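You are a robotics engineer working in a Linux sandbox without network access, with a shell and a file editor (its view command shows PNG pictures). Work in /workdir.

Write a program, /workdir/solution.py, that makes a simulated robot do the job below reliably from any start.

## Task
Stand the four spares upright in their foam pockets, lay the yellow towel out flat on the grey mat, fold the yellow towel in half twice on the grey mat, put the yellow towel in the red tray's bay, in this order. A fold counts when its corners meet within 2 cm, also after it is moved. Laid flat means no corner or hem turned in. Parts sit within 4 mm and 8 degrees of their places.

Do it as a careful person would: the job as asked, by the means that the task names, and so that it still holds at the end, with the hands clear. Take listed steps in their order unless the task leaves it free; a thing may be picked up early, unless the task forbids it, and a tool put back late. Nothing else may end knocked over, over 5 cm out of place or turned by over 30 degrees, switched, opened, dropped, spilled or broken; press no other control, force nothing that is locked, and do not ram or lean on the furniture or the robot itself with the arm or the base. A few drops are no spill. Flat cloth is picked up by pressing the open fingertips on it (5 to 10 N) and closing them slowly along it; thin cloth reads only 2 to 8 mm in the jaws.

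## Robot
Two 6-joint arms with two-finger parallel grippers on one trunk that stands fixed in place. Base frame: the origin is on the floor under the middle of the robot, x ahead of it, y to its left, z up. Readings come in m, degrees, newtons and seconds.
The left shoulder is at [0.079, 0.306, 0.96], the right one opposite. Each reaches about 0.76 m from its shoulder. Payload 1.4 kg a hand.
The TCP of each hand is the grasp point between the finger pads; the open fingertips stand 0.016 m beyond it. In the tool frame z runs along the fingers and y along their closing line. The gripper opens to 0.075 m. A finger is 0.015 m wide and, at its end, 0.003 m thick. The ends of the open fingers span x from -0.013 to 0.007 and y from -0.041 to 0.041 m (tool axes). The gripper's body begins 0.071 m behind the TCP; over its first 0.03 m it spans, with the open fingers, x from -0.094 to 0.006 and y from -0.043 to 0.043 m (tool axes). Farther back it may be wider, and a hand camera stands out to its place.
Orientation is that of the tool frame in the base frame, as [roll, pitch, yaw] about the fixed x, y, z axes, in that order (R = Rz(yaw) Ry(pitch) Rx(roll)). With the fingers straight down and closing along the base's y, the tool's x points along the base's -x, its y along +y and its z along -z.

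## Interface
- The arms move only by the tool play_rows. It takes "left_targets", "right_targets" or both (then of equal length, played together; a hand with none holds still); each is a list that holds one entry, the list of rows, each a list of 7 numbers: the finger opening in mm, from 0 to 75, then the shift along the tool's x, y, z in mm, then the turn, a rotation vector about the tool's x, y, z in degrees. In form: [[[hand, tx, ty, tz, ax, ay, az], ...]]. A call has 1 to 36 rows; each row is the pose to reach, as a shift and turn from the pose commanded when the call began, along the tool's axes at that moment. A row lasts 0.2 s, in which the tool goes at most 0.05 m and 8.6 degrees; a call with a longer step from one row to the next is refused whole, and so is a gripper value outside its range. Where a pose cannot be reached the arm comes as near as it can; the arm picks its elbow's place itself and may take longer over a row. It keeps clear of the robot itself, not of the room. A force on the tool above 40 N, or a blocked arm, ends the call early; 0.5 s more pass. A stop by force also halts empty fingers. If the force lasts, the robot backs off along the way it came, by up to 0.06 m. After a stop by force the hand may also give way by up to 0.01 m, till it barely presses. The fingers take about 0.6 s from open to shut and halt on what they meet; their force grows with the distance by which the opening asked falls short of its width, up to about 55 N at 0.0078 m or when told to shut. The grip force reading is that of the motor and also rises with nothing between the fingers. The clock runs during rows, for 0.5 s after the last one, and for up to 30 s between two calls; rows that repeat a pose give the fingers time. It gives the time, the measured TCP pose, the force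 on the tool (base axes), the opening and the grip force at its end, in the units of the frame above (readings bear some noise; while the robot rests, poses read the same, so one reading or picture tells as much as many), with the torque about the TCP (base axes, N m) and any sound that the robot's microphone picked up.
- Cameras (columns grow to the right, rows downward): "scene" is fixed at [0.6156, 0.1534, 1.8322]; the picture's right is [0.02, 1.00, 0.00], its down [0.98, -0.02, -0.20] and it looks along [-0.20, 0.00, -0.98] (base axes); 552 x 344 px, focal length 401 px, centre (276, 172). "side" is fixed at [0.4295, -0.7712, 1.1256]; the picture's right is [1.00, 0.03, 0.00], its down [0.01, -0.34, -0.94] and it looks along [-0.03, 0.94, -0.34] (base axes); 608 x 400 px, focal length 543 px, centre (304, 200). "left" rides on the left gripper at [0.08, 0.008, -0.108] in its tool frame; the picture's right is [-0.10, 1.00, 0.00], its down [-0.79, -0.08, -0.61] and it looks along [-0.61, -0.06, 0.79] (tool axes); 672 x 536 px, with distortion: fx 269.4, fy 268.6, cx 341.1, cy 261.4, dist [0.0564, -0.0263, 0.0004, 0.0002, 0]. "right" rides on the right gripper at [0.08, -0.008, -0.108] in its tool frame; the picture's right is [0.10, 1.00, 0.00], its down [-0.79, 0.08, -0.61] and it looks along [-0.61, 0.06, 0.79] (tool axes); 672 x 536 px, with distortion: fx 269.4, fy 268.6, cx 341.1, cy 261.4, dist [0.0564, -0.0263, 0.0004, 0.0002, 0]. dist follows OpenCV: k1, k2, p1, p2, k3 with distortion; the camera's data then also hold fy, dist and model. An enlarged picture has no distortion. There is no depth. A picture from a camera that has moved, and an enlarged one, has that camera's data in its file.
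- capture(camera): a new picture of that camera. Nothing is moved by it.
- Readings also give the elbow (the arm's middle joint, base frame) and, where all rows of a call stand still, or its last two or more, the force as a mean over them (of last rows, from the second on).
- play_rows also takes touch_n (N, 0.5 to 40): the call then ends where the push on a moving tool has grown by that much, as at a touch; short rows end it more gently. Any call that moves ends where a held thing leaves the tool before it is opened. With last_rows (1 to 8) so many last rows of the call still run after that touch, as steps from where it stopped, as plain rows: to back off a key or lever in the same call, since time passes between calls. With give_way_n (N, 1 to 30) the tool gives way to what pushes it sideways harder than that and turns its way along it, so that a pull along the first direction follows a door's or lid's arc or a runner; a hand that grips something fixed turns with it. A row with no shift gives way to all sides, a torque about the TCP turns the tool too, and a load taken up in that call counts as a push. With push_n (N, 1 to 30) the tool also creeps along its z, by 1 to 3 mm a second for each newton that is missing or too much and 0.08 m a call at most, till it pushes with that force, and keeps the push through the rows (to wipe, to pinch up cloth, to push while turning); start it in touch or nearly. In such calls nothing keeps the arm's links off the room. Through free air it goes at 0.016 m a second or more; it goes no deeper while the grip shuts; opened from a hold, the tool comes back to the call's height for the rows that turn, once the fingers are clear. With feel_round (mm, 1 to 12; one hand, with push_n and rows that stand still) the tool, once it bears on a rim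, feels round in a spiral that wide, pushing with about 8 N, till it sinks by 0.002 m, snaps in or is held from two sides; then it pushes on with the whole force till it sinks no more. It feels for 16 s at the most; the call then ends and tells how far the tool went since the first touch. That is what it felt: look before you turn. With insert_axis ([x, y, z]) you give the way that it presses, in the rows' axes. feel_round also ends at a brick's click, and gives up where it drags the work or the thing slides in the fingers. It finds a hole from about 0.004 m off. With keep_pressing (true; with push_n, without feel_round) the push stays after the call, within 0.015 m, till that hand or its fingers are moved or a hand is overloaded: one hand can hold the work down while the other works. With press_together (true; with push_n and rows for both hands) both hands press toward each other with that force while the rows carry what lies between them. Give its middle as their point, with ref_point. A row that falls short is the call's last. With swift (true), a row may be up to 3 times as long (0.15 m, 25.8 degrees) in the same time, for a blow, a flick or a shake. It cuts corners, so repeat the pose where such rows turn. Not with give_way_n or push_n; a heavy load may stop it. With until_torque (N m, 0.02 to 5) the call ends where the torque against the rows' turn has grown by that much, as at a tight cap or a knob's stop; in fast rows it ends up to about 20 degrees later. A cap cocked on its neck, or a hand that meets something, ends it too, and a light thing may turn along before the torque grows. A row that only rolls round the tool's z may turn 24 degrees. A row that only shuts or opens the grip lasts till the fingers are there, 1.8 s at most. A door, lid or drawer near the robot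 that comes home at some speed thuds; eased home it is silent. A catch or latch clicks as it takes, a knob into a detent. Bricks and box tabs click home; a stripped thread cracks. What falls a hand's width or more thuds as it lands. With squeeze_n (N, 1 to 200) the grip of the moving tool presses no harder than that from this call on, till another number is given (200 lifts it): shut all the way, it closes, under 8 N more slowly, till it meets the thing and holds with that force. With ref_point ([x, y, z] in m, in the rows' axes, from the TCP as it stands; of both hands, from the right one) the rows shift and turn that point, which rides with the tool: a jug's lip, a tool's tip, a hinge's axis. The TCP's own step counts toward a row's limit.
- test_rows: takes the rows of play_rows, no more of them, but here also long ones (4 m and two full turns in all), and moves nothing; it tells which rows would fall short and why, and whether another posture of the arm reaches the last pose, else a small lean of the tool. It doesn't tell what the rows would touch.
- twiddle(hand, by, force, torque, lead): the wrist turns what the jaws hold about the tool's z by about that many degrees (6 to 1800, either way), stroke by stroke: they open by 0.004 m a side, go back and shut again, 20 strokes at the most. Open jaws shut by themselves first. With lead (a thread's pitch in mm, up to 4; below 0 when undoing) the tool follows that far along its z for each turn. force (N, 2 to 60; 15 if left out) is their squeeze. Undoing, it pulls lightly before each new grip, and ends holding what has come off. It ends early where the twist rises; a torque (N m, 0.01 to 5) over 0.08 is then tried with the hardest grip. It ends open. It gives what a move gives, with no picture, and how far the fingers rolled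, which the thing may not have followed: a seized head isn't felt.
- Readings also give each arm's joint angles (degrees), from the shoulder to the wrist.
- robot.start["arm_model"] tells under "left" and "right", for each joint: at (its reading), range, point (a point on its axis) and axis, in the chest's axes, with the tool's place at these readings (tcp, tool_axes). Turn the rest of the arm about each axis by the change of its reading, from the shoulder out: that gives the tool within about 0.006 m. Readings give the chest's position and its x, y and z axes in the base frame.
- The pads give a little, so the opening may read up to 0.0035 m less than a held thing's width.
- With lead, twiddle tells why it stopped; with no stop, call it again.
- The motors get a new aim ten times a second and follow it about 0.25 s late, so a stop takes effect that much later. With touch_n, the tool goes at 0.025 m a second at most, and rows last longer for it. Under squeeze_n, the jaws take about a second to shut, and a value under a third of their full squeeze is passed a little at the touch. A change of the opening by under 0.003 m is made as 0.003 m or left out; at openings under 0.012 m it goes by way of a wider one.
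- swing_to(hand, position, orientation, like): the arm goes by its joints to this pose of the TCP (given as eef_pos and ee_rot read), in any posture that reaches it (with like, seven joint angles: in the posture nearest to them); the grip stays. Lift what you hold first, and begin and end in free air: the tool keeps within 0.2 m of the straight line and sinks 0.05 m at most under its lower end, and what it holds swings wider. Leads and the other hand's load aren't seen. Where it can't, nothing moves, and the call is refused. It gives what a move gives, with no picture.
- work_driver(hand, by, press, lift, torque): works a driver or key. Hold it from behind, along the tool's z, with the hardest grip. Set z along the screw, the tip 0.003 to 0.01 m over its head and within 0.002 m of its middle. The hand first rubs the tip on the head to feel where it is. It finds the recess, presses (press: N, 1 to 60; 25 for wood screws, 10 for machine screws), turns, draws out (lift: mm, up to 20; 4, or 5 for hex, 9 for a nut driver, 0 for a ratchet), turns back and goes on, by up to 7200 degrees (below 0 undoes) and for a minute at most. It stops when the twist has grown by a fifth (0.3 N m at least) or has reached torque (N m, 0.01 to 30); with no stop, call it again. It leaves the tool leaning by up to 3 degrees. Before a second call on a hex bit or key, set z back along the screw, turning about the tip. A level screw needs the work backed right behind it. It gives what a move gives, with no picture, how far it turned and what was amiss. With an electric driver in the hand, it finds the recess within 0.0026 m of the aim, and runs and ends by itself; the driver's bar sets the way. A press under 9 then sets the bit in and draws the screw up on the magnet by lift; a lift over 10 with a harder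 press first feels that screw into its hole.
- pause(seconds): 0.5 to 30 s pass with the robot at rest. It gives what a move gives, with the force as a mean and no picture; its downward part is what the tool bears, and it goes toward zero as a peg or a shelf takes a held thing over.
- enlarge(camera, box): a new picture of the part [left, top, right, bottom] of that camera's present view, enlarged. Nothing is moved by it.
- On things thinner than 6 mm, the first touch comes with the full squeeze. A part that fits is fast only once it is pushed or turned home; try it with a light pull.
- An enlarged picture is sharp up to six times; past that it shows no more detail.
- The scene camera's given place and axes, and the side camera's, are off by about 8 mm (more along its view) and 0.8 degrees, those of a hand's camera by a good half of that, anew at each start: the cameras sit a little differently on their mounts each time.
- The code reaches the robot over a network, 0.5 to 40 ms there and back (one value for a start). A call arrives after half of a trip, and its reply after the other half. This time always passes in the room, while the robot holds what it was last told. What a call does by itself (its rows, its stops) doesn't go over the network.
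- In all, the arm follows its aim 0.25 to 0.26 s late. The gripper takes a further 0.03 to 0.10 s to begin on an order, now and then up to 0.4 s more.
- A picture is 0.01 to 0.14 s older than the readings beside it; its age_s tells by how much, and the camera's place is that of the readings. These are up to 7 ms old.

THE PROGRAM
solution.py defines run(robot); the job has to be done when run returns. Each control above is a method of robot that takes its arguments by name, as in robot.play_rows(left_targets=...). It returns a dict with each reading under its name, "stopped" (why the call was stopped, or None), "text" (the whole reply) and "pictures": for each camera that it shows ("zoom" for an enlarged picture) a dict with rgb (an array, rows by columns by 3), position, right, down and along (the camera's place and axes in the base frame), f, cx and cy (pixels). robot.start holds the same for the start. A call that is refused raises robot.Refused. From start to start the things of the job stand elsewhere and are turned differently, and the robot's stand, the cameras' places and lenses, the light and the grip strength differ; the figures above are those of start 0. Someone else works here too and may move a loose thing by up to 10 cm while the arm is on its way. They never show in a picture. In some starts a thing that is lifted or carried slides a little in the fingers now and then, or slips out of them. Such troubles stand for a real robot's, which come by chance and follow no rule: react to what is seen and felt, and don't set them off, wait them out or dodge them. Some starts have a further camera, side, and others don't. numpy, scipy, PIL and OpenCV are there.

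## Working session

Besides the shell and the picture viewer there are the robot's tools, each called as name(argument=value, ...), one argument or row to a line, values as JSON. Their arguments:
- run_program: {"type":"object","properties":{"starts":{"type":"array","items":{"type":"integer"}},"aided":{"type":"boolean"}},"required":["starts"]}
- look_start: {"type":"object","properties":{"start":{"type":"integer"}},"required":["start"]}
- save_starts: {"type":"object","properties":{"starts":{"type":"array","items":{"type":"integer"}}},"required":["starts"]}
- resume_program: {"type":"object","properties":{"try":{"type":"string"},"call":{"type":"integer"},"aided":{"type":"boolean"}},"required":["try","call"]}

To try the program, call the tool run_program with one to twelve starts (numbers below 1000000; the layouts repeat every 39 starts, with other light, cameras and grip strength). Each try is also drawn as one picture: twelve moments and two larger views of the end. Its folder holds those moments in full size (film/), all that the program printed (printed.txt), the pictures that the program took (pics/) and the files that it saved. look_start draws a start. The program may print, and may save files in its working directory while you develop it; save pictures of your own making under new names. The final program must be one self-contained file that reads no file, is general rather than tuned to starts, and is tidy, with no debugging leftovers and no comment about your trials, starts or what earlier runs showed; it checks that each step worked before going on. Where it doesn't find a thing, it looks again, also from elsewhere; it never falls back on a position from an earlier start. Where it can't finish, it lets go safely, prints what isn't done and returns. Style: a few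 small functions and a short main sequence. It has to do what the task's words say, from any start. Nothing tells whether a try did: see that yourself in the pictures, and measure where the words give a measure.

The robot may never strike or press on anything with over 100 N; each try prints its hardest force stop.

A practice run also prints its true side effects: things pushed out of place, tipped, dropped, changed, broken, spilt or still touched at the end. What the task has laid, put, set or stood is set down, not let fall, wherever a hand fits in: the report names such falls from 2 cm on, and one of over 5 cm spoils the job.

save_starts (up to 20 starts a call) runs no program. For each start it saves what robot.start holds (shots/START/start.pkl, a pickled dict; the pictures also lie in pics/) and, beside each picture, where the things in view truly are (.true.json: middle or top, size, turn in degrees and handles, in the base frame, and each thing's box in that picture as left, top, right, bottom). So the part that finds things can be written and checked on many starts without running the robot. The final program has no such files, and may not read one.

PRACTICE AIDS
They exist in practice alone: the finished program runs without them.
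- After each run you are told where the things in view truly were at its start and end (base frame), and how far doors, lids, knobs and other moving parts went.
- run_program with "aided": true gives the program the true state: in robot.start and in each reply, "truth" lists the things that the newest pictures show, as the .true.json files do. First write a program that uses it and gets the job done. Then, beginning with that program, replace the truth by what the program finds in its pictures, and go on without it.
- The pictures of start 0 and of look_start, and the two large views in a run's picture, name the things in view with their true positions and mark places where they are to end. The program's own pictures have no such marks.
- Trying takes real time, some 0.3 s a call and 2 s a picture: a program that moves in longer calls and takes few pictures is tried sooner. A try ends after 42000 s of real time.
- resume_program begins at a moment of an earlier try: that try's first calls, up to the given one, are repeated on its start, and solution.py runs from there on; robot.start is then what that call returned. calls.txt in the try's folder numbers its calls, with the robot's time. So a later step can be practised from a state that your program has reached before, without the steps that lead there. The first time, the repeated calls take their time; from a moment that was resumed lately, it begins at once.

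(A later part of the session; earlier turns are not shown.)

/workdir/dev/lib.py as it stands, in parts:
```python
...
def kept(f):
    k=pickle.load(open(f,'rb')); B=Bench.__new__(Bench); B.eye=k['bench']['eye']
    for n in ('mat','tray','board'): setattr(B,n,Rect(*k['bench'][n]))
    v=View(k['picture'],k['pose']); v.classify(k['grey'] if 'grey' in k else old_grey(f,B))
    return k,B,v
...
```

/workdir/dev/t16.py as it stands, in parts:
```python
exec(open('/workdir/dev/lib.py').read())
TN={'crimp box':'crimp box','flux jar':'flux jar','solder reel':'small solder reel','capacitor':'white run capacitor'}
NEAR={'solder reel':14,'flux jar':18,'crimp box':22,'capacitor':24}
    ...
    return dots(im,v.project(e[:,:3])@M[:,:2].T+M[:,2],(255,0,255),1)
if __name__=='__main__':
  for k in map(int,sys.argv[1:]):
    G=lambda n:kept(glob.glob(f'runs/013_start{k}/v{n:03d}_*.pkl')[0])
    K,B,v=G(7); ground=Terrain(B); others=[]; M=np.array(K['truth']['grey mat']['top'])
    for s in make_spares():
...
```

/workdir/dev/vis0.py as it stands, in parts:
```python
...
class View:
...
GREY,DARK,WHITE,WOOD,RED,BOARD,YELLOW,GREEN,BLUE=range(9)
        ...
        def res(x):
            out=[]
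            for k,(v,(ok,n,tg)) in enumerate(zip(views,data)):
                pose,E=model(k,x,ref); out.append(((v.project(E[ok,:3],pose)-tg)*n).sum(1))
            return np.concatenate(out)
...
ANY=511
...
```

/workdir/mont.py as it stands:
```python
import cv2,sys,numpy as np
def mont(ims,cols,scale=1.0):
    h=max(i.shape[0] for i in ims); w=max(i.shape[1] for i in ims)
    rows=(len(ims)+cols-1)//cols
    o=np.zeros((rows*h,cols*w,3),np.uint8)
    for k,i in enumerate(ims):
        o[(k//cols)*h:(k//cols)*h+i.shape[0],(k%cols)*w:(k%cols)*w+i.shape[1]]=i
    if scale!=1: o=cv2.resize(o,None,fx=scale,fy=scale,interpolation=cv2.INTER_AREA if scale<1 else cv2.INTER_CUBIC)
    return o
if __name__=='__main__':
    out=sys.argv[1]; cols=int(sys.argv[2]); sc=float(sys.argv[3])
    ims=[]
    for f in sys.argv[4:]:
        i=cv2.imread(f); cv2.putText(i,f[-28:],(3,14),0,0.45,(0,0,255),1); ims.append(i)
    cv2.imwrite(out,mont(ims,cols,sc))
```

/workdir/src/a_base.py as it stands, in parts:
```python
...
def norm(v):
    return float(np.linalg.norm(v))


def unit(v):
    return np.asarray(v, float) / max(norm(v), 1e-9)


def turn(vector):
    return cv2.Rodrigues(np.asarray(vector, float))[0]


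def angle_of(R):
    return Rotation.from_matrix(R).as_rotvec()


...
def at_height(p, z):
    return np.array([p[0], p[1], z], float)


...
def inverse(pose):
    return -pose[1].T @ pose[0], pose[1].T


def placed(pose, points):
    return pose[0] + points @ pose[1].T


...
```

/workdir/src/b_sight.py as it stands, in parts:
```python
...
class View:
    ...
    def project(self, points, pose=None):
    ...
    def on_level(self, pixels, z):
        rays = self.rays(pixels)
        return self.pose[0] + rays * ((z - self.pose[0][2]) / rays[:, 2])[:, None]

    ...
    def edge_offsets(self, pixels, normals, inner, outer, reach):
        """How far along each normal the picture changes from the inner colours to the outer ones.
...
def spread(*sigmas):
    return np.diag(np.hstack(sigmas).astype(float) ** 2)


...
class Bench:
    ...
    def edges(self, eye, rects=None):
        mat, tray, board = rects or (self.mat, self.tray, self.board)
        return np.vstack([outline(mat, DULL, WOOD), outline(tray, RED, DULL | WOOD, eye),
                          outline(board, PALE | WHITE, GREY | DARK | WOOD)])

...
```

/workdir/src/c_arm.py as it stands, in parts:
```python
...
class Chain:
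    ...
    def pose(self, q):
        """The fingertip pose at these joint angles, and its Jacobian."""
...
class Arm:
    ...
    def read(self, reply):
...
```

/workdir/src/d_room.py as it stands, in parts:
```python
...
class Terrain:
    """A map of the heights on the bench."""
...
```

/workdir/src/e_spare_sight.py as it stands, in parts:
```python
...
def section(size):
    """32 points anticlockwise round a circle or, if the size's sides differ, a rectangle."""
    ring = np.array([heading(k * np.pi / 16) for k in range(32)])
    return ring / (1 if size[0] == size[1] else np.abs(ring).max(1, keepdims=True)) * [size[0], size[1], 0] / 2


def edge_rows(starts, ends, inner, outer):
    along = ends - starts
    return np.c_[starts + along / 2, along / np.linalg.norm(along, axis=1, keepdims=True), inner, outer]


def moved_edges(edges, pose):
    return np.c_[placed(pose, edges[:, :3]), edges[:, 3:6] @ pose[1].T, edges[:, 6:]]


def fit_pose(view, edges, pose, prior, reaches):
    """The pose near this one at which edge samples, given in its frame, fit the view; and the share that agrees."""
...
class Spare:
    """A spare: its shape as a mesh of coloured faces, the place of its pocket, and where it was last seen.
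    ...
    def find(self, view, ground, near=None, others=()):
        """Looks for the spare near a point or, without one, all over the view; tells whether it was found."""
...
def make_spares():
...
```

```bash
cd /workdir; cat > dev/t17.py <<'EOF'
exec(open('/workdir/dev/t16.py').read().split("if __name__")[0])
from scipy.optimize import least_squares
def residual(v,s,pose,reach=5):
    e=moved_edges(s.edges(placed(inverse(pose),v.pose[0])),pose); px=v.project(e[:,:3]); al=v.project(e[:,:3]+1e-3*e[:,3:6])-px
    n=al[:,::-1]*[-1,1]/np.linalg.norm(al,axis=1,keepdims=True); off,found=v.edge_offsets(px,n,*e[:,6:].T.astype(int),reach); return off,found
def mk(name,x):
    if name=='flux jar': return Spare(name,(x[0],x[0],x[1]),0,WHITE,[(x[3],0,HONEY),(x[3],x[2],HONEY),(1,x[2]+.001,WHITE),(1,1,WHITE),(0,1,WHITE)])
    if name=='capacitor': return Spare(name,(x[0],x[0],x[1]),0,WHITE,[(1,0,WHITE),(1,1,WHITE),(x[2],1,WHITE),(x[2],x[3],DARK),(0,x[3],DARK)])
    if name=='solder reel': return Spare(name,(x[0],x[0],x[1]),0,BLUE,[(1,0,BLUE),(1,x[2],BLUE),(1,0.8,0),(1,1-x[2],ANY&~BLUE),(1,1,BLUE),(0,1,BLUE)])
    return Spare(name,tuple(x),0,GREEN,[(1,0,GREEN),(1,1,GREEN),(0,1,GREEN)])
X0={'flux jar':([.0418,.034,.76,.98],[.0003,.0005,.015,.01]),'capacitor':([.030,.048,.88,1.03],[.0003,.0007,.015,.012]),'solder reel':([.036,.034,.07],[.0003,.0005,.012]),'crimp box':([.052,.028,.032],[.0003]*3)}
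IDX={'solder reel':9,'flux jar':10,'crimp box':11,'capacitor':12}
for name in sys.argv[1:]:
    data=[]; x=np.array(X0[name][0]); st=np.array(X0[name][1]); s=mk(name,x)
    for k in (6,9,16,19,2,7,14,17,3,13,21,22):
        for n in (NEAR[name],IDX[name]):
            K,B,v=kept(glob.glob(f'runs/013_start{k}/v{n:03d}_*.pkl')[0]); t=K['truth'][TN[name]]; M=np.array(K['truth']['grey mat']['top']); c=B.mat.centre+(np.array(t['centre'])-M)@B.mat.axes.T
            if t['tilt'] not in (0,90) or (name,k) in (('flux jar',13),('flux jar',14),('solder reel',22)): continue
            if t['tilt']==90: s.find(v,Terrain(B),near=c); R=s.pose[1]; R=turn(np.cross(R[:,2],unit(at_height(R[:,2],0))))@R; c=at_height(s.pose[0],0.75)
            else: R=turn(Z*(np.radians(t['yaw']+90)+B.mat.yaw)); c[2]=BOARD_TOP+s.size[2]/2
            for reach in ((20,12,6),(6,4,3)):
                c=fit_pose(v,s.edges(placed(inverse((c,R)),v.pose[0])),(c,R),spread(.003,.003,.0008,.002,.002,.03),reach)[0]; c,R=c
            data.append((v,c,R,t['tilt']))
    def cost(x,show=False):
        s=mk(name,x); tot=0; Z_=[]
        for v,c,R,tl in data:
            z=0.75 if tl else BOARD_TOP+s.size[2]/2; p0=(at_height(c,z),R)
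            p,_=fit_pose(v,s.edges(placed(inverse(p0),v.pose[0])),p0,spread(.003,.003,.001,.004,.004,.03),(6,3)); off,f=residual(v,s,p)
            tot+=np.minimum(off[f]**2,2).mean()+0.03*((p[0][2]-z)/0.001)**2; Z_.append(round((p[0][2]-z)*1000,1))
        if show: print(name,x,round(tot/len(data),3),Z_)
        return tot
    best=cost(x,True)
    for it in range(5):
        for i in range(len(x)):
            for sg in (1,-1):
                y=x.copy(); y[i]+=sg*st[i]*(1 if it<3 else .5); c=cost(y)
                if c<best: best,x=c,y; break
    cost(x,True)
EOF
(python3 dev/t17.py "flux jar" "crimp box" > /tmp/o1 &) ; python3 dev/t17.py capacitor "solder reel"; sleep 5; cat /tmp/o1
cat > dev/t18.py <<'EOF'
exec(open('/workdir/dev/lib.py').read())
S=make_spares(); res={}
def rims(s,y=None,play=POCKET_PLAY):
    ring=section(s.size+play)+Y*s.pocket; return edge_rows(ring,np.roll(ring,-1,0),[DULL]*32,[DULL]*32)
E=np.vstack([rims(s) for s in S]); ids=np.repeat(range(4),32)
for k in (6,9,16,19,2,7,14,17,3,13,21,22):
    for n in (8,16,20):
        K,B,v=kept(glob.glob(f'runs/013_start{k}/v{n:03d}_*.pkl')[0]); f=B.foam; px=norm(v.pose[0]-f.centre)/v.focal[0]
        p,sup=fit_pose(v,E,(f.centre,f.axes),spread(.003,.003,.003 if n>8 else .0002,.005,.005,.01),np.int32(np.array([.005,.003,.0015,.0008,.0005])/px+2))
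        print(k,n,((p[0]-f.centre)*1000).round(1),np.degrees(angle_of(p[1]@f.axes.T)).round(2),round(sup,2))
        e=moved_edges(E,p); q=v.project(e[:,:3]); al=v.project(e[:,:3]+1e-3*e[:,3:6])-q; nn=al[:,::-1]*[-1,1]/np.linalg.norm(al,axis=1,keepdims=True); off,found=v.edge_offsets(q,nn,*e[:,6:].T.astype(int),4)
        hit=(v.on_level(q+off[:,None]*nn,p[0][2])-v.on_level(q,p[0][2]))@p[1]; out=np.cross(E[:,3:6],Z)
        for i in range(4):
            m=found&(ids==i)
            if m.sum()>20: res.setdefault((i,n==8),[]).append(np.linalg.lstsq(np.c_[out[m,:2],np.ones(m.sum())],(hit[m]*out[m]).sum(1),rcond=None)[0]*1000)
for key in sorted(res): print(S[key[0]].name,key[1],np.median(res[key],0).round(2),len(res[key]))
EOF
python3 dev/t18.py
```

```text
capacitor [0.03  0.048 0.88  1.03 ] 0.743 [np.float64(0.8), np.float64(0.2), np.float64(1.5), np.float64(0.2), np.float64(0.6), np.float64(0.1), np.float64(0.2), np.float64(0.1), np.float64(0.3), np.float64(0.1), np.float64(-0.0), np.float64(0.1), np.float64(0.5), np.float64(0.2), np.float64(0.2), np.float64(0.1), np.float64(-0.0), np.float64(0.0), np.float64(0.1), np.float64(0.1), np.float64(0.1), np.float64(0.0), np.float64(0.4), np.float64(0.1)]
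capacitor [0.0303 0.0501 0.895  1.    ] 0.406 [np.float64(1.4), np.float64(-0.3), np.float64(0.5), np.float64(-0.2), np.float64(1.8), np.float64(-0.2), np.float64(1.9), np.float64(-0.2), np.float64(1.6), np.float64(-0.3), np.float64(-0.2), np.float64(-0.1), np.float64(1.2), np.float64(-0.2), np.float64(1.3), np.float64(-0.2), np.float64(1.0), np.float64(-0.1), np.float64(0.6), np.float64(-0.1), np.float64(-1.1), np.float64(-0.1), np.float64(1.6), np.float64(-0.2)]
solder reel [0.036 0.034 0.07 ] 0.552 [np.float64(0.1), np.float64(-0.0), np.float64(-0.7), np.float64(-0.1), np.float64(0.7), np.float64(-0.0), np.float64(-0.3), np.float64(-0.0), np.float64(-0.5), np.float64(-0.1), np.float64(0.6), np.float64(-0.0), np.float64(-0.4), np.float64(-0.0), np.float64(-0.0), np.float64(0.0), np.float64(0.3), np.float64(-0.1), np.float64(-0.3), np.float64(-0.0), np.float64(-0.8), np.float64(-0.0)]
solder reel [0.0358 0.034  0.028 ] 0.445 [np.float64(0.8), np.float64(-0.1), np.float64(-0.1), np.float64(0.0), np.float64(0.7), np.float64(-0.0), np.float64(0.5), np.float64(-0.0), np.float64(0.3), np.float64(-0.1), np.float64(0.1), np.float64(-0.1), np.float64(0.3), np.float64(-0.1), np.float64(-0.3), np.float64(-0.0), np.float64(-0.4), np.float64(0.0), np.float64(0.6), np.float64(0.0), np.float64(-0.0), np.float64(-0.1)]
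flux jar [0.0418 0.034  0.76   0.98  ] 0.785 [np.float64(0.2), np.float64(0.1), np.float64(0.7), np.float64(-0.0), np.float64(0.7), np.float64(0.1), np.float64(0.5), np.float64(0.1), np.float64(0.9), np.float64(0.1)]
flux jar [0.0421 0.0333 0.7075 0.98  ] 0.365 [np.float64(0.9), np.float64(-0.0), np.float64(0.1), np.float64(-0.1), np.float64(-0.3), np.float64(-0.1), np.float64(0.6), np.float64(-0.0), np.float64(-0.0), np.float64(-0.1)]
crimp box [0.052 0.028 0.032] 0.351 [np.float64(0.2), np.float64(-0.1), np.float64(-0.2), np.float64(-0.1), np.float64(0.2), np.float64(0.0), np.float64(-0.3), np.float64(-0.1), np.float64(0.7), np.float64(-0.1), np.float64(-0.3), np.float64(-0.1), np.float64(0.6), np.float64(-0.1), np.float64(0.1), np.float64(-0.1), np.float64(-0.7), np.float64(-0.1), np.float64(1.0), np.float64(-0.1)]
crimp box [0.0521 0.028  0.0317] 0.32 [np.float64(0.1), np.float64(-0.1), np.float64(-0.1), np.float64(-0.1), np.float64(0.1), np.float64(0.0), np.float64(-0.3), np.float64(-0.1), np.float64(0.7), np.float64(-0.1), np.float64(-0.1), np.float64(-0.1), np.float64(1.4), np.float64(-0.1), np.float64(0.2), np.float64(-0.1), np.float64(-1.1), np.float64(-0.1), np.float64(1.1), np.float64(-0.1)]
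6 8 [ 1.1 -0.4 -0. ] [ 0.13  0.   -0.15] 1.0
6 16 [-0.1 -0.4  0.4] [-0.   -0.1   0.19] 0.73
6 20 [-0.   0.2  0.6] [ 0.03 -0.09 -0.01] 0.88
9 8 [-0.2 -2.  -0. ] [ 0.21 -0.    0.13] 1.0
9 16 [-3.4  0.2  0.1] [-0.04 -0.11  0.06] 0.62
9 20 [-2.7  0.4  0.2] [ 0.07 -0.15  0.  ] 0.84
16 8 [-0.  -0.7  0. ] [-0.07 -0.01 -0.18] 1.0
16 16 [-2.9 -0.2 -0.1] [-0.03 -0.15  0.12] 0.75
16 20 [-0.6  0.3 -0.2] [ 0.1  -0.16 -0.02] 0.93
19 8 [-1.  -0.3  0. ] [-0.08 -0.   -0.03] 1.0
19 16 [-0.3 -0.6  0.7] [-0.06 -0.05  0.24] 0.67
19 20 [-0.4 -0.1  0.8] [-0.04 -0.05 -0.  ] 0.88
2 8 [-1.5  0.1  0. ] [-0.19  0.03 -0.15] 1.0
2 16 [-4.4 -0.3 -0.6] [ 0.02 -0.1  -0.12] 0.66
2 20 [-3.3  0.2 -0.1] [ 0.07 -0.13  0.02] 0.89
7 8 [-0.4 -0.5  0. ] [-0.03  0.   -0.12] 1.0
7 16 [-2.3  1.3  2.1] [-0.12 -0.07 -0.26] 0.63
7 20 [-1.2  1.4  1.4] [ 0.02 -0.06 -0.26] 0.8
14 8 [-2.  -0.5  0. ] [-0.03  0.01  0.  ] 1.0
14 16 [-3.   0.  -0.2] [-0.02 -0.17  0.1 ] 0.71
14 20 [-3.   0.1 -0. ] [ 0.08 -0.15  0.1 ] 0.85
17 8 [-0.4  1.4 -0. ] [ 0.26 -0.   -0.02] 1.0
17 16 [-0.8 -0.2 -0.2] [ 0.04 -0.07  0.22] 0.6
17 20 [-0.3  0.8  0.9] [ 0.1  -0.06  0.01] 0.83
3 8 [-1.9  0.5  0. ] [-0.04  0.03 -0.02] 1.0
3 16 [-2.3 -0.2  0.6] [-0.12 -0.04  0.29] 0.64
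3 20 [-2.   0.4  0.8] [ 0.   -0.04  0.05] 0.79
13 8 [-1.7  1.1  0. ] [-0.32  0.05 -0.14] 1.0
13 16 [-3.5 -1.7 -1. ] [-0.05 -0.    0.33] 0.57
13 20 [-1.9  1.4  1.2] [ 0.06 -0.03 -0.01] 0.82
21 8 [-2.6 -0.9  0. ] [0.04 0.04 0.31] 1.0
21 16 [-3.1 -1.2  1.3] [-0.04 -0.08  0.31] 0.66
21 20 [-2.9  0.2  1.7] [ 0.04 -0.05  0.08] 0.79
22 8 [-1.   0.6 -0. ] [ 0.24 -0.02  0.11] 1.0
22 16 [-1.4 -0.1  0.2] [-0.04 -0.07  0.2 ] 0.65
22 20 [-1.3  1.1  1.3] [-0.04 -0.03  0.06] 0.84
crimp box False [0.   0.11 0.08] 24
crimp box True [0.   0.01 0.1 ] 12
flux jar False [0.   0.05 0.06] 18
flux jar True [0.01 0.03 0.1 ] 12
solder reel False [ 0.01 -0.09  0.06] 12
solder reel True [-0.01  0.05  0.1 ] 12
capacitor False [0.01 0.09 0.1 ] 16
capacitor True [-0.02 -0.04  0.07] 12
```

```bash
cd /workdir; ls; ls -la src dev; wc -l src/*.py; cat solution.py
```

```text
dev
mont.py
pics
runs
shots
solution.py
src
start0
v
dev:
total 324
drwxr-xr-x 5 agent agent   4096 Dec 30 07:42 .
drwxr-xr-x 9 agent agent   4096 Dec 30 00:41 ..
drwxr-xr-x 2 agent agent   4096 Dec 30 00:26 __pycache__
-rw-r--r-- 1 agent agent   1391 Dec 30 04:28 aid.py
-rw-r--r-- 1 agent agent    822 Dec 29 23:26 an1.py
-rw-r--r-- 1 agent agent   1674 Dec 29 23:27 an2.py
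-rw-r--r-- 1 agent agent   1907 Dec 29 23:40 an3.py
-rw-r--r-- 1 agent agent   2839 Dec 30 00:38 an4.py
-rw-r--r-- 1 agent agent    859 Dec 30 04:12 an5.py
-rw-r--r-- 1 agent agent    914 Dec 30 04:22 crop.py
-rw-r--r-- 1 agent agent   2505 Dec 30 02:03 fake.py
-rw-r--r-- 1 agent agent    313 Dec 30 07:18 fl.sh
-rw-r--r-- 1 agent agent   1502 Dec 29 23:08 kin.py
-rw-r--r-- 1 agent agent    296 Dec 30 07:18 lg.sh
-rw-r--r-- 1 agent agent   1710 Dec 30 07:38 lib.py
-rw-r--r-- 1 agent agent  12715 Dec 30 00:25 mot.py
-rw-r--r-- 1 agent agent   3802 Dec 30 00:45 old_towel.py
-rw-r--r-- 1 agent agent 148252 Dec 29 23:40 poses.pkl
-rw-r--r-- 1 agent agent    994 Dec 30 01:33 show.py
drwxr-xr-x 2 agent agent   4096 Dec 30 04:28 src_012
drwxr-xr-x 2 agent agent   4096 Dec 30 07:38 src_013
-rw-r--r-- 1 agent agent    621 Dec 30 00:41 t1.py
-rw-r--r-- 1 agent agent    951 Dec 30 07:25 t10.py
-rw-r--r-- 1 agent agent    948 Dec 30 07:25 t11.py
-rw-r--r-- 1 agent agent   3025 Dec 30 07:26 t12.py
-rw-r--r-- 1 agent agent    506 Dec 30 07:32 t13.py
-rw-r--r-- 1 agent agent    548 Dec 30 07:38 t14.py
-rw-r--r-- 1 agent agent   1219 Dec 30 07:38 t15.py
-rw-r--r-- 1 agent agent   1819 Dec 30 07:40 t16.py
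-rw-r--r-- 1 agent agent   2932 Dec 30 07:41 t17.py
-rw-r--r-- 1 agent agent   1341 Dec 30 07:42 t18.py
-rw-r--r-- 1 agent agent    631 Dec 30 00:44 t2.py
-rw-r--r-- 1 agent agent    368 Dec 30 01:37 t3.py
-rw-r--r-- 1 agent agent   1063 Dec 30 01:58 t4.py
-rw-r--r-- 1 agent agent   1882 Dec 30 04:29 t5.py
-rw-r--r-- 1 agent agent    745 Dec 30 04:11 t6.py
-rw-r--r-- 1 agent agent   1957 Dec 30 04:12 t7.py
-rw-r--r-- 1 agent agent   1678 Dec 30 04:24 t8.py
-rw-r--r-- 1 agent agent    622 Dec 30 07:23 t9.py
-rw-r--r-- 1 agent agent   1285 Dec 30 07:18 top.py
-rw-r--r-- 1 agent agent   6056 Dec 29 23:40 vis0.py

src:
total 80
drwxr-xr-x 2 agent agent  4096 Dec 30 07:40 .
drwxr-xr-x 9 agent agent  4096 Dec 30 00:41 ..
-rw-r--r-- 1 agent agent  3141 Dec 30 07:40 a_base.py
-rw-r--r-- 1 agent agent 10538 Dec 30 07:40 b_sight.py
-rw-r--r-- 1 agent agent 19384 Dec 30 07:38 c_arm.py
-rw-r--r-- 1 agent agent  2949 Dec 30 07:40 d_room.py
-rw-r--r-- 1 agent agent  8055 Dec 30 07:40 e_spare_sight.py
-rw-r--r-- 1 agent agent  3875 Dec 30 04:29 f_outline.py
-rw-r--r-- 1 agent agent  6888 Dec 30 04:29 g_cloth.py
-rw-r--r-- 1 agent agent 11272 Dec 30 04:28 h_towel.py
  114 src/a_base.py
  207 src/b_sight.py
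  346 src/c_arm.py
   57 src/d_room.py
  142 src/e_spare_sight.py
   71 src/f_outline.py
  146 src/g_cloth.py
  220 src/h_towel.py
 1303 total
import glob
for _f in sorted(glob.glob('/workdir/src/[a-z]_*.py'))+['/workdir/dev/aid.py']: exec(compile(open(_f).read(),_f,'exec'))
NAMES=['small solder reel','flux jar','crimp box','white run capacitor']
def aim(rig,hand,p,twist=0.0):
    arm=rig.arm[hand]; out=unit(at_height(p-arm.base,0)); r=norm((p-arm.base)[:2])
    return p,turn(np.cross(out,Z)*max(0,(r-0.46)*3.7))@hand_down(turn(Z*twist)@np.cross(Z,out))
def collect(rig):
    B=rig.bench; M=B.mat.centre; rig.park()
    rig.overview(M+(-0.03,0.28,0),0.25); rig.overview(B.tray.point(-0.135,0),0.13)
    pos={n:true_part(rig,n)[0] for n in NAMES}
    for n in NAMES: rig.overview(pos[n],0.09)
    for i,n in enumerate(NAMES):
        goal={'left':aim(rig,'left',pos[n]+0.1*Z,(-0.5,0.5,0,0)[i])}
        if i<2: goal['right']=aim(rig,'right',at_height(B.tray.point(-0.135,(-0.05,0.05)[i]),0.85+0.02*i),(-1.2,-1.5)[i])
        rig.travel(goal)
        v=rig.look('left'); rig.enlarge('left',v,pos[n],0.06)
        if i<2: v=rig.look('right'); rig.enlarge('right',v,B.tray.point(-0.135,(-0.05,0.05)[i]),0.08)
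def run(robot):
    global P
    k=which(robot); rig=Rig(robot); rig.get_bearings(); collect(rig)
    if k not in (6,9,16,19,2,7,14,17): return
    rng=np.random.default_rng(k); tried=[]
    while rig.t<400:
        try:
            o=see_towel(rig)
            if not lies_flat(rig,o): spread_towel(rig,o,tried); continue
            P=dict(tab1=rng.choice([0.014,0.018]),inset2=rng.choice([0.04,0.06]),tab2=rng.choice([0.02,0.026]),tab3=rng.choice([0.028,0.036])); note('PARAMS',P)
            fold_away(rig,o); fold_across(rig,see_towel(rig)); stow(rig,see_towel(rig)); see_towel(rig); note('STOWED')
        except Trouble as e: note('TROUBLE',e); put_down(rig)
```

```bash
cd /workdir; cat src/a_base.py src/b_sight.py
```

```text
"""Stands four spares in their foam pockets, then spreads, folds and stows the yellow towel."""
import copy

import cv2
import numpy as np
from scipy import ndimage
from scipy.spatial.transform import Rotation
import pickle, time  #dbg
LOG = []  #dbg
def note(*words):  #dbg
    if not LOG: LOG.append(open('log.txt', 'a', buffering=1)); np.set_printoptions(precision=4, suppress=True, linewidth=220)  #dbg
    print(*words, file=LOG[0])  #dbg

HANDS = ("left", "right")
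SIDE, OTHER = {"left": 1, "right": -1}, {"left": "right", "right": "left"}
X, Y, Z = np.eye(3)

# Sizes in metres.
TABLE = 0.735
MAT_SIZE = (0.45, 0.70)
TRAY_SIZE, TRAY_RIM = (0.36, 0.23), TABLE + 0.030
BAY_SIZE, BAY_SHIFT, BAY_FLOOR = (0.266, 0.22), 0.042, TABLE + 0.004
FOAM_SIZE, FOAM_SHIFT, FOAM_TOP, POCKET_FLOOR = (0.0845, 0.22), -0.1327, TABLE + 0.022, TABLE + 0.007
BOARD_SIZE, BOARD_TOP = (0.32, 0.13), TABLE + 0.009
ROBOT_DECK, TRAVEL = 0.90, 0.91
FINGERTIP = 0.016


class Trouble(Exception):
    """A step could not be done."""


# ---------------------------------------------------------------- geometry

def norm(v):
    return float(np.linalg.norm(v))


def unit(v):
    return np.asarray(v, float) / max(norm(v), 1e-9)


def turn(vector):
    return cv2.Rodrigues(np.asarray(vector, float))[0]


def angle_of(R):
    return Rotation.from_matrix(R).as_rotvec()


def heading(yaw):
    return np.array([np.cos(yaw), np.sin(yaw), 0.0])


def bearing(v):
    return float(np.arctan2(v[1], v[0]))


def at_height(p, z):
    return np.array([p[0], p[1], z], float)


def tilt(axis):
    return float(np.arccos(np.clip(axis[2], -1, 1)))


def compose(a, b):
    """Pose b, which is given in the frame of pose a, in the base frame."""
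    return a[0] + a[1] @ b[0], a[1] @ b[1]


def inverse(pose):
    return -pose[1].T @ pose[0], pose[1].T


def placed(pose, points):
    return pose[0] + points @ pose[1].T


def raised(pose, height):
    return pose[0] + height * Z, pose[1]


def shifted(pose, change, pivot):
    """A pose moved by change[:3] and turned about the pivot by change[3:]."""
    Q = turn(change[3:])
    return pivot + change[:3] + Q @ (pose[0] - pivot), Q @ pose[1]


def hand_down(closing, pitch=0.0):
    """The tool with its fingers down and closing along a level line, pitched about that line."""
    y = unit(at_height(closing, 0))
    return turn(-y * pitch) @ np.c_[np.cross(y, -Z), y, -Z]


class Rect:
    """A level rectangle; its first axis points along yaw."""

    def __init__(self, centre, yaw, size):
        self.centre, self.yaw, self.size = np.array(centre, float), yaw, np.array(size, float)
        self.axes = turn(Z * yaw)

    def point(self, a, b, up=0.0):
        return self.centre + self.axes @ [a, b, up]

    def local(self, points):
        return (np.asarray(points) - self.centre) @ self.axes

    def outside(self, points):
        """How far points lie beyond the outline; negative inside."""
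        return (np.abs(self.local(points)[..., :2]) - self.size / 2).max(-1)

    def corners(self):
        return np.array([self.point(*self.size * signs / 2) for signs in ((-1, -1), (1, -1), (1, 1), (-1, 1))])


# ---------------------------------------------------------------- pictures

GREY, DARK, WHITE, WOOD, RED, PALE, YELLOW, AMBER, GREEN, NAVY, BLUE, UNSEEN = (1 << i for i in range(12))
DULL, ANY = GREY | DARK | WHITE, UNSEEN - 1


class View:
    """A picture with its camera, and a colour class for each pixel."""

    def __init__(self, picture, pose=None):
        self.picture, self.rgb = picture, picture["rgb"].astype(np.float32)
        self.pose = pose or self.stated_pose(picture)
        self.focal = np.array([picture["f"], picture.get("fy", picture["f"])])
        self.middle = np.array([picture["cx"], picture["cy"]]) - 0.5
        self.dist = np.array(picture.get("dist", np.zeros(5)), float)
        self.limit = np.array(self.rgb.shape[1::-1]) - 1

    @staticmethod
    def stated_pose(picture):
        u, _, v = np.linalg.svd(np.c_[picture["right"], picture["down"], picture["along"]])
        return np.array(picture["position"], float), u @ v

    def project(self, points, pose=None):
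        eye, R = pose or self.pose
        P = (np.asarray(points, float) - eye) @ R
        flat = np.clip(P[..., :2] / np.maximum(P[..., 2:], 1e-6), -3, 3)
        x, y = flat[..., 0], flat[..., 1]
        r = np.minimum(x * x + y * y, 2.8)
        k1, k2, p1, p2, _ = self.dist
        g = 1 + k1 * r + k2 * r * r
        bent = [x * g + 2 * p1 * x * y + p2 * (r + 2 * x * x), y * g + p1 * (r + 2 * y * y) + 2 * p2 * x * y]
        return np.stack(bent, -1) * self.focal + self.middle

    def rays(self, pixels):
        K = np.array([[self.focal[0], 0, self.middle[0]], [0, self.focal[1], self.middle[1]], [0, 0, 1]])
        flat = cv2.undistortPoints(np.asarray(pixels, float).reshape(-1, 1, 2), K, self.dist).reshape(-1, 2)
        return np.c_[flat, np.ones(len(flat))] @ self.pose[1].T

    def on_level(self, pixels, z):
        rays = self.rays(pixels)
        return self.pose[0] + rays * ((z - self.pose[0][2]) / rays[:, 2])[:, None]

    def holds(self, pixels, margin=0):
        return ((pixels >= margin) & (pixels <= self.limit - margin)).all(-1)

    def sample(self, image, pixels):
        at = np.asarray(pixels, np.float32)
        grid = at.reshape(-1, at.shape[-2], 2)
        values = cv2.remap(image, grid[..., 0], grid[..., 1], cv2.INTER_LINEAR, borderMode=cv2.BORDER_REPLICATE)
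        return values.reshape(at.shape[:-1] + image.shape[2:])

    def classes_at(self, pixels):
        i = np.clip(np.rint(pixels), 0, self.limit).astype(int)
        return np.where(self.holds(pixels), self.classes[i[..., 1], i[..., 0]], UNSEEN)

    def tones(self):
        light = np.log(cv2.GaussianBlur(self.rgb, (0, 0), 0.8) + 4)
        return np.dstack([light[..., 0] - light[..., 1], light[..., 2] - light[..., 1], light[..., 1]])

    def find_grey(self, centre, size):
        """The tone of the mat, which is sought in a square round the centre."""
        pixels = self.project(level_grid(centre, (size, size), 0.016).reshape(-1, 3))
        seen = self.sample(self.tones(), pixels)[self.holds(pixels)]
        seen = seen[(np.abs(seen[:, 0] + 0.06) < 0.15) & (seen[:, 1] > -0.08) & (seen[:, 1] < 0.4)]
        if len(seen) < 10:
            raise Trouble("the mat is not in view")
        return np.median(seen[seen[:, 2] > np.percentile(seen[:, 2], 90) - 0.45], 0)

    def classify(self, grey):
        """Sorts the pixels by their colour relative to that of the mat."""
        self.grey, self.tone = grey, self.tones() - np.float32(grey)
        red, blue, bright = self.tone.transpose(2, 0, 1)
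        rules = {RED: (red > 0.5) & (blue > -0.5), YELLOW: (blue < -0.6) & (red > 0.05),
                 AMBER: (blue < -0.47) & (red > 0.25), GREEN: (red < -0.45) & (blue < -0.25),
                 BLUE: (blue > 0.3) & (blue + 0.55 * red > 0.21), NAVY: (blue > 0.18) & (red < -0.13),
                 DARK: bright < -0.8, PALE: (red < -0.06) & (blue < -0.05), WOOD: (blue < -0.19) & (red > 0.04),
                 WHITE: (blue < -0.05) & (red < 0.14)}
        self.classes = np.select(list(rules.values()), list(rules), GREY).astype(np.int16)
        return self

    def edge_offsets(self, pixels, normals, inner, outer, reach):
        """How far along each normal the picture changes from the inner colours to the outer ones.

        Where these are the same, it has to get brighter."""
        steps = np.arange(-reach - 4, reach + 5)
        probes = pixels[:, None] + steps[None, :, None] * normals[:, None]
        classes, colours = self.classes_at(probes), self.sample(self.rgb, probes)
        before, after = classes & inner[:, None] > 0, classes & outer[:, None] > 0
        slope = np.zeros(classes.shape)
        slope[:, 1:-1] = np.linalg.norm(colours[:, 2:] - colours[:, :-2], axis=2)
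        score = slope / (1 + (steps / (0.7 * reach + 1)) ** 2)
        score[:, 4:-4] *= before[:, 1:-7] & before[:, 2:-6] & after[:, 6:-2] & after[:, 7:-1]
        score[:, 1:-1] *= (inner != outer)[:, None] | (colours[:, 2:, 1] > colours[:, :-2, 1])
        rows, peak = np.arange(len(pixels)), score[:, 4:-4].argmax(1) + 4
        a, b, c = (slope[rows, peak + k] for k in (-1, 0, 1))
        return steps[peak] + np.clip(0.5 * (a - c) / np.minimum(a - 2 * b + c, -1e-3), -1, 1), score[rows, peak] > 3


def level_grid(centre, size, step):
    a, b = (np.arange(-s / 2, s / 2 + 1e-6, step) for s in size)
    return centre + np.stack(np.meshgrid(a, b, [0], indexing="ij"), -1)[:, :, 0]


def outline(rect, inner, outer, eye=None, step=0.008):
    """Edge samples of a rectangle: rows of point, direction, inner and outer colours.

    With an eye, the sides that face it are taken at their foot."""
    rows, corners = [], rect.corners()
    for a, b in zip(corners, np.roll(corners, -1, 0)):
        points = np.linspace(a, b, max(5, round(norm(b - a) / step + 0.1)))[1:-1]
        if eye is not None and (eye - a) @ np.cross(b - a, Z) > 0:
            points[:, 2] = TABLE
        rows.append(np.c_[points, np.tile([*unit(b - a), inner, outer], (len(points), 1))])
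    return np.vstack(rows)


def fit_edges(views, model, prior, reaches):
    """Finds the parameters with which model(view, parameters), a camera pose and edge samples, fits the views.

    Returns them with their covariance and the number of samples that agree."""
    x, stiffness = np.zeros(len(prior)), np.linalg.inv(prior)
    for reach in reaches:
        misfit, slopes = [], []
        for view in views:
            pose, edges = model(view, x)
            pixels = view.project(edges[:, :3], pose)
            along = view.project(edges[:, :3] + 1e-3 * edges[:, 3:6], pose) - pixels
            normals = along[:, ::-1] * [-1, 1] / np.linalg.norm(along, axis=1, keepdims=True).clip(1e-9)
            offsets, found = view.edge_offsets(pixels, normals, *edges[:, 6:].T.astype(int), reach)
            nudged = (model(view, x + d) for d in np.eye(len(x)) * 1e-6)
            moves = [((view.project(e[:, :3], p) - pixels) * normals).sum(1) / 1e-6 for p, e in nudged]
            misfit.append(-offsets[found])
            slopes.append(np.transpose(moves)[found])
        misfit, J, step = np.concatenate(misfit), np.vstack(slopes), np.zeros(len(x))
        for share in (0.5, 0.35, 0.25, 0.18, 0.18):
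            error, scale = misfit + J @ step, max(0.6, reach * share)
            weight = 1 / (2 * scale * (1 + (error / scale) ** 2)) ** 2
            H = J.T @ (J * weight[:, None]) + stiffness
            step -= np.linalg.solve(H, J.T @ (weight * error) + stiffness @ (x + step))
        x = x + step
    return x, np.linalg.inv(H), int((np.abs(misfit + J @ step) < 1.2).sum())


def spread(*sigmas):
    return np.diag(np.hstack(sigmas).astype(float) ** 2)


def find_rect(view, size, z, own, around):
    """The rectangle of this size, in front of the robot, that best holds its own colours within the others."""
    step, rim = 0.005, 7
    centre = np.array([0.45, 0.1, z])
    cells = np.rint(np.array(size) / step).astype(int)
    best = -np.inf, None
    for yaw in np.radians(np.arange(-87, 91, 3)):
        grid = centre + level_grid(np.zeros(3), (1.4, 1.4), step) @ turn(Z * yaw).T
        classes = view.classes_at(view.project(grid))
        score = ((classes & own > 0).astype(np.float32) - (classes & around > 0)) * (grid[..., 0] > 0.17)
        inside, ringed = (cv2.boxFilter(score, -1, tuple((cells + k)[::-1].tolist()), normalize=False,
                                        borderType=cv2.BORDER_CONSTANT) for k in (0, 2 * rim))
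        total = inside - (ringed - inside).clip(0) - 0.7 * (ringed - inside).clip(max=0)
        peak = np.unravel_index(total.argmax(), total.shape)
        if total[peak] > best[0]:
            best = total[peak], Rect(grid[peak], yaw, size)
    return best[1]


class Bench:
    """Where the mat, the tray and the board lie, and where the scene camera truly is."""

    def __init__(self, picture):
        view = View(picture)
        view.classify(view.find_grey([0.45, 0.1, TABLE], 0.5))
        self.mat = find_rect(view, MAT_SIZE, TABLE, GREY, WOOD)
        self.grey = view.classify(view.find_grey(self.mat.centre, 0.42)).grey
        self.tray = find_rect(view, TRAY_SIZE, TRAY_RIM, RED, GREY | WOOD)
        self.board = find_rect(view, BOARD_SIZE, BOARD_TOP, PALE, GREY | WOOD)
        self.eye = view.pose
        self.refine([view], (12, 8, 5, 3, 3), camera=1.0)

    @property
    def bay(self):
        return Rect(at_height(self.tray.point(BAY_SHIFT, 0), BAY_FLOOR), self.tray.yaw, BAY_SIZE)

    @property
    def foam(self):
        return Rect(at_height(self.tray.point(FOAM_SHIFT, 0), FOAM_TOP), self.tray.yaw, FOAM_SIZE)

    def edges(self, eye, rects=None):
        mat, tray, board = rects or (self.mat, self.tray, self.board)
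        return np.vstack([outline(mat, DULL, WOOD), outline(tray, RED, DULL | WOOD, eye),
                          outline(board, PALE | WHITE, GREY | DARK | WOOD)])

    def refine(self, views, reaches, camera):
        def guess(x):
            rects = [Rect(r.centre + [a, b, 0], r.yaw + c, r.size)
                     for r, (a, b, c) in zip((self.mat, self.tray, self.board), x[6:].reshape(3, 3))]
            return shifted(self.eye, x[:6], self.eye[0]), rects

        def model(view, x):
            pose, rects = guess(x)
            return pose, self.edges(self.eye[0], rects)

        prior = spread([0.01 * camera] * 3, [0.014 * camera] * 3, [0.02, 0.02, 0.05] * 3)
        x, _, self.support = fit_edges(views, model, prior, reaches)
        self.eye, (self.mat, self.tray, self.board) = guess(x)
```

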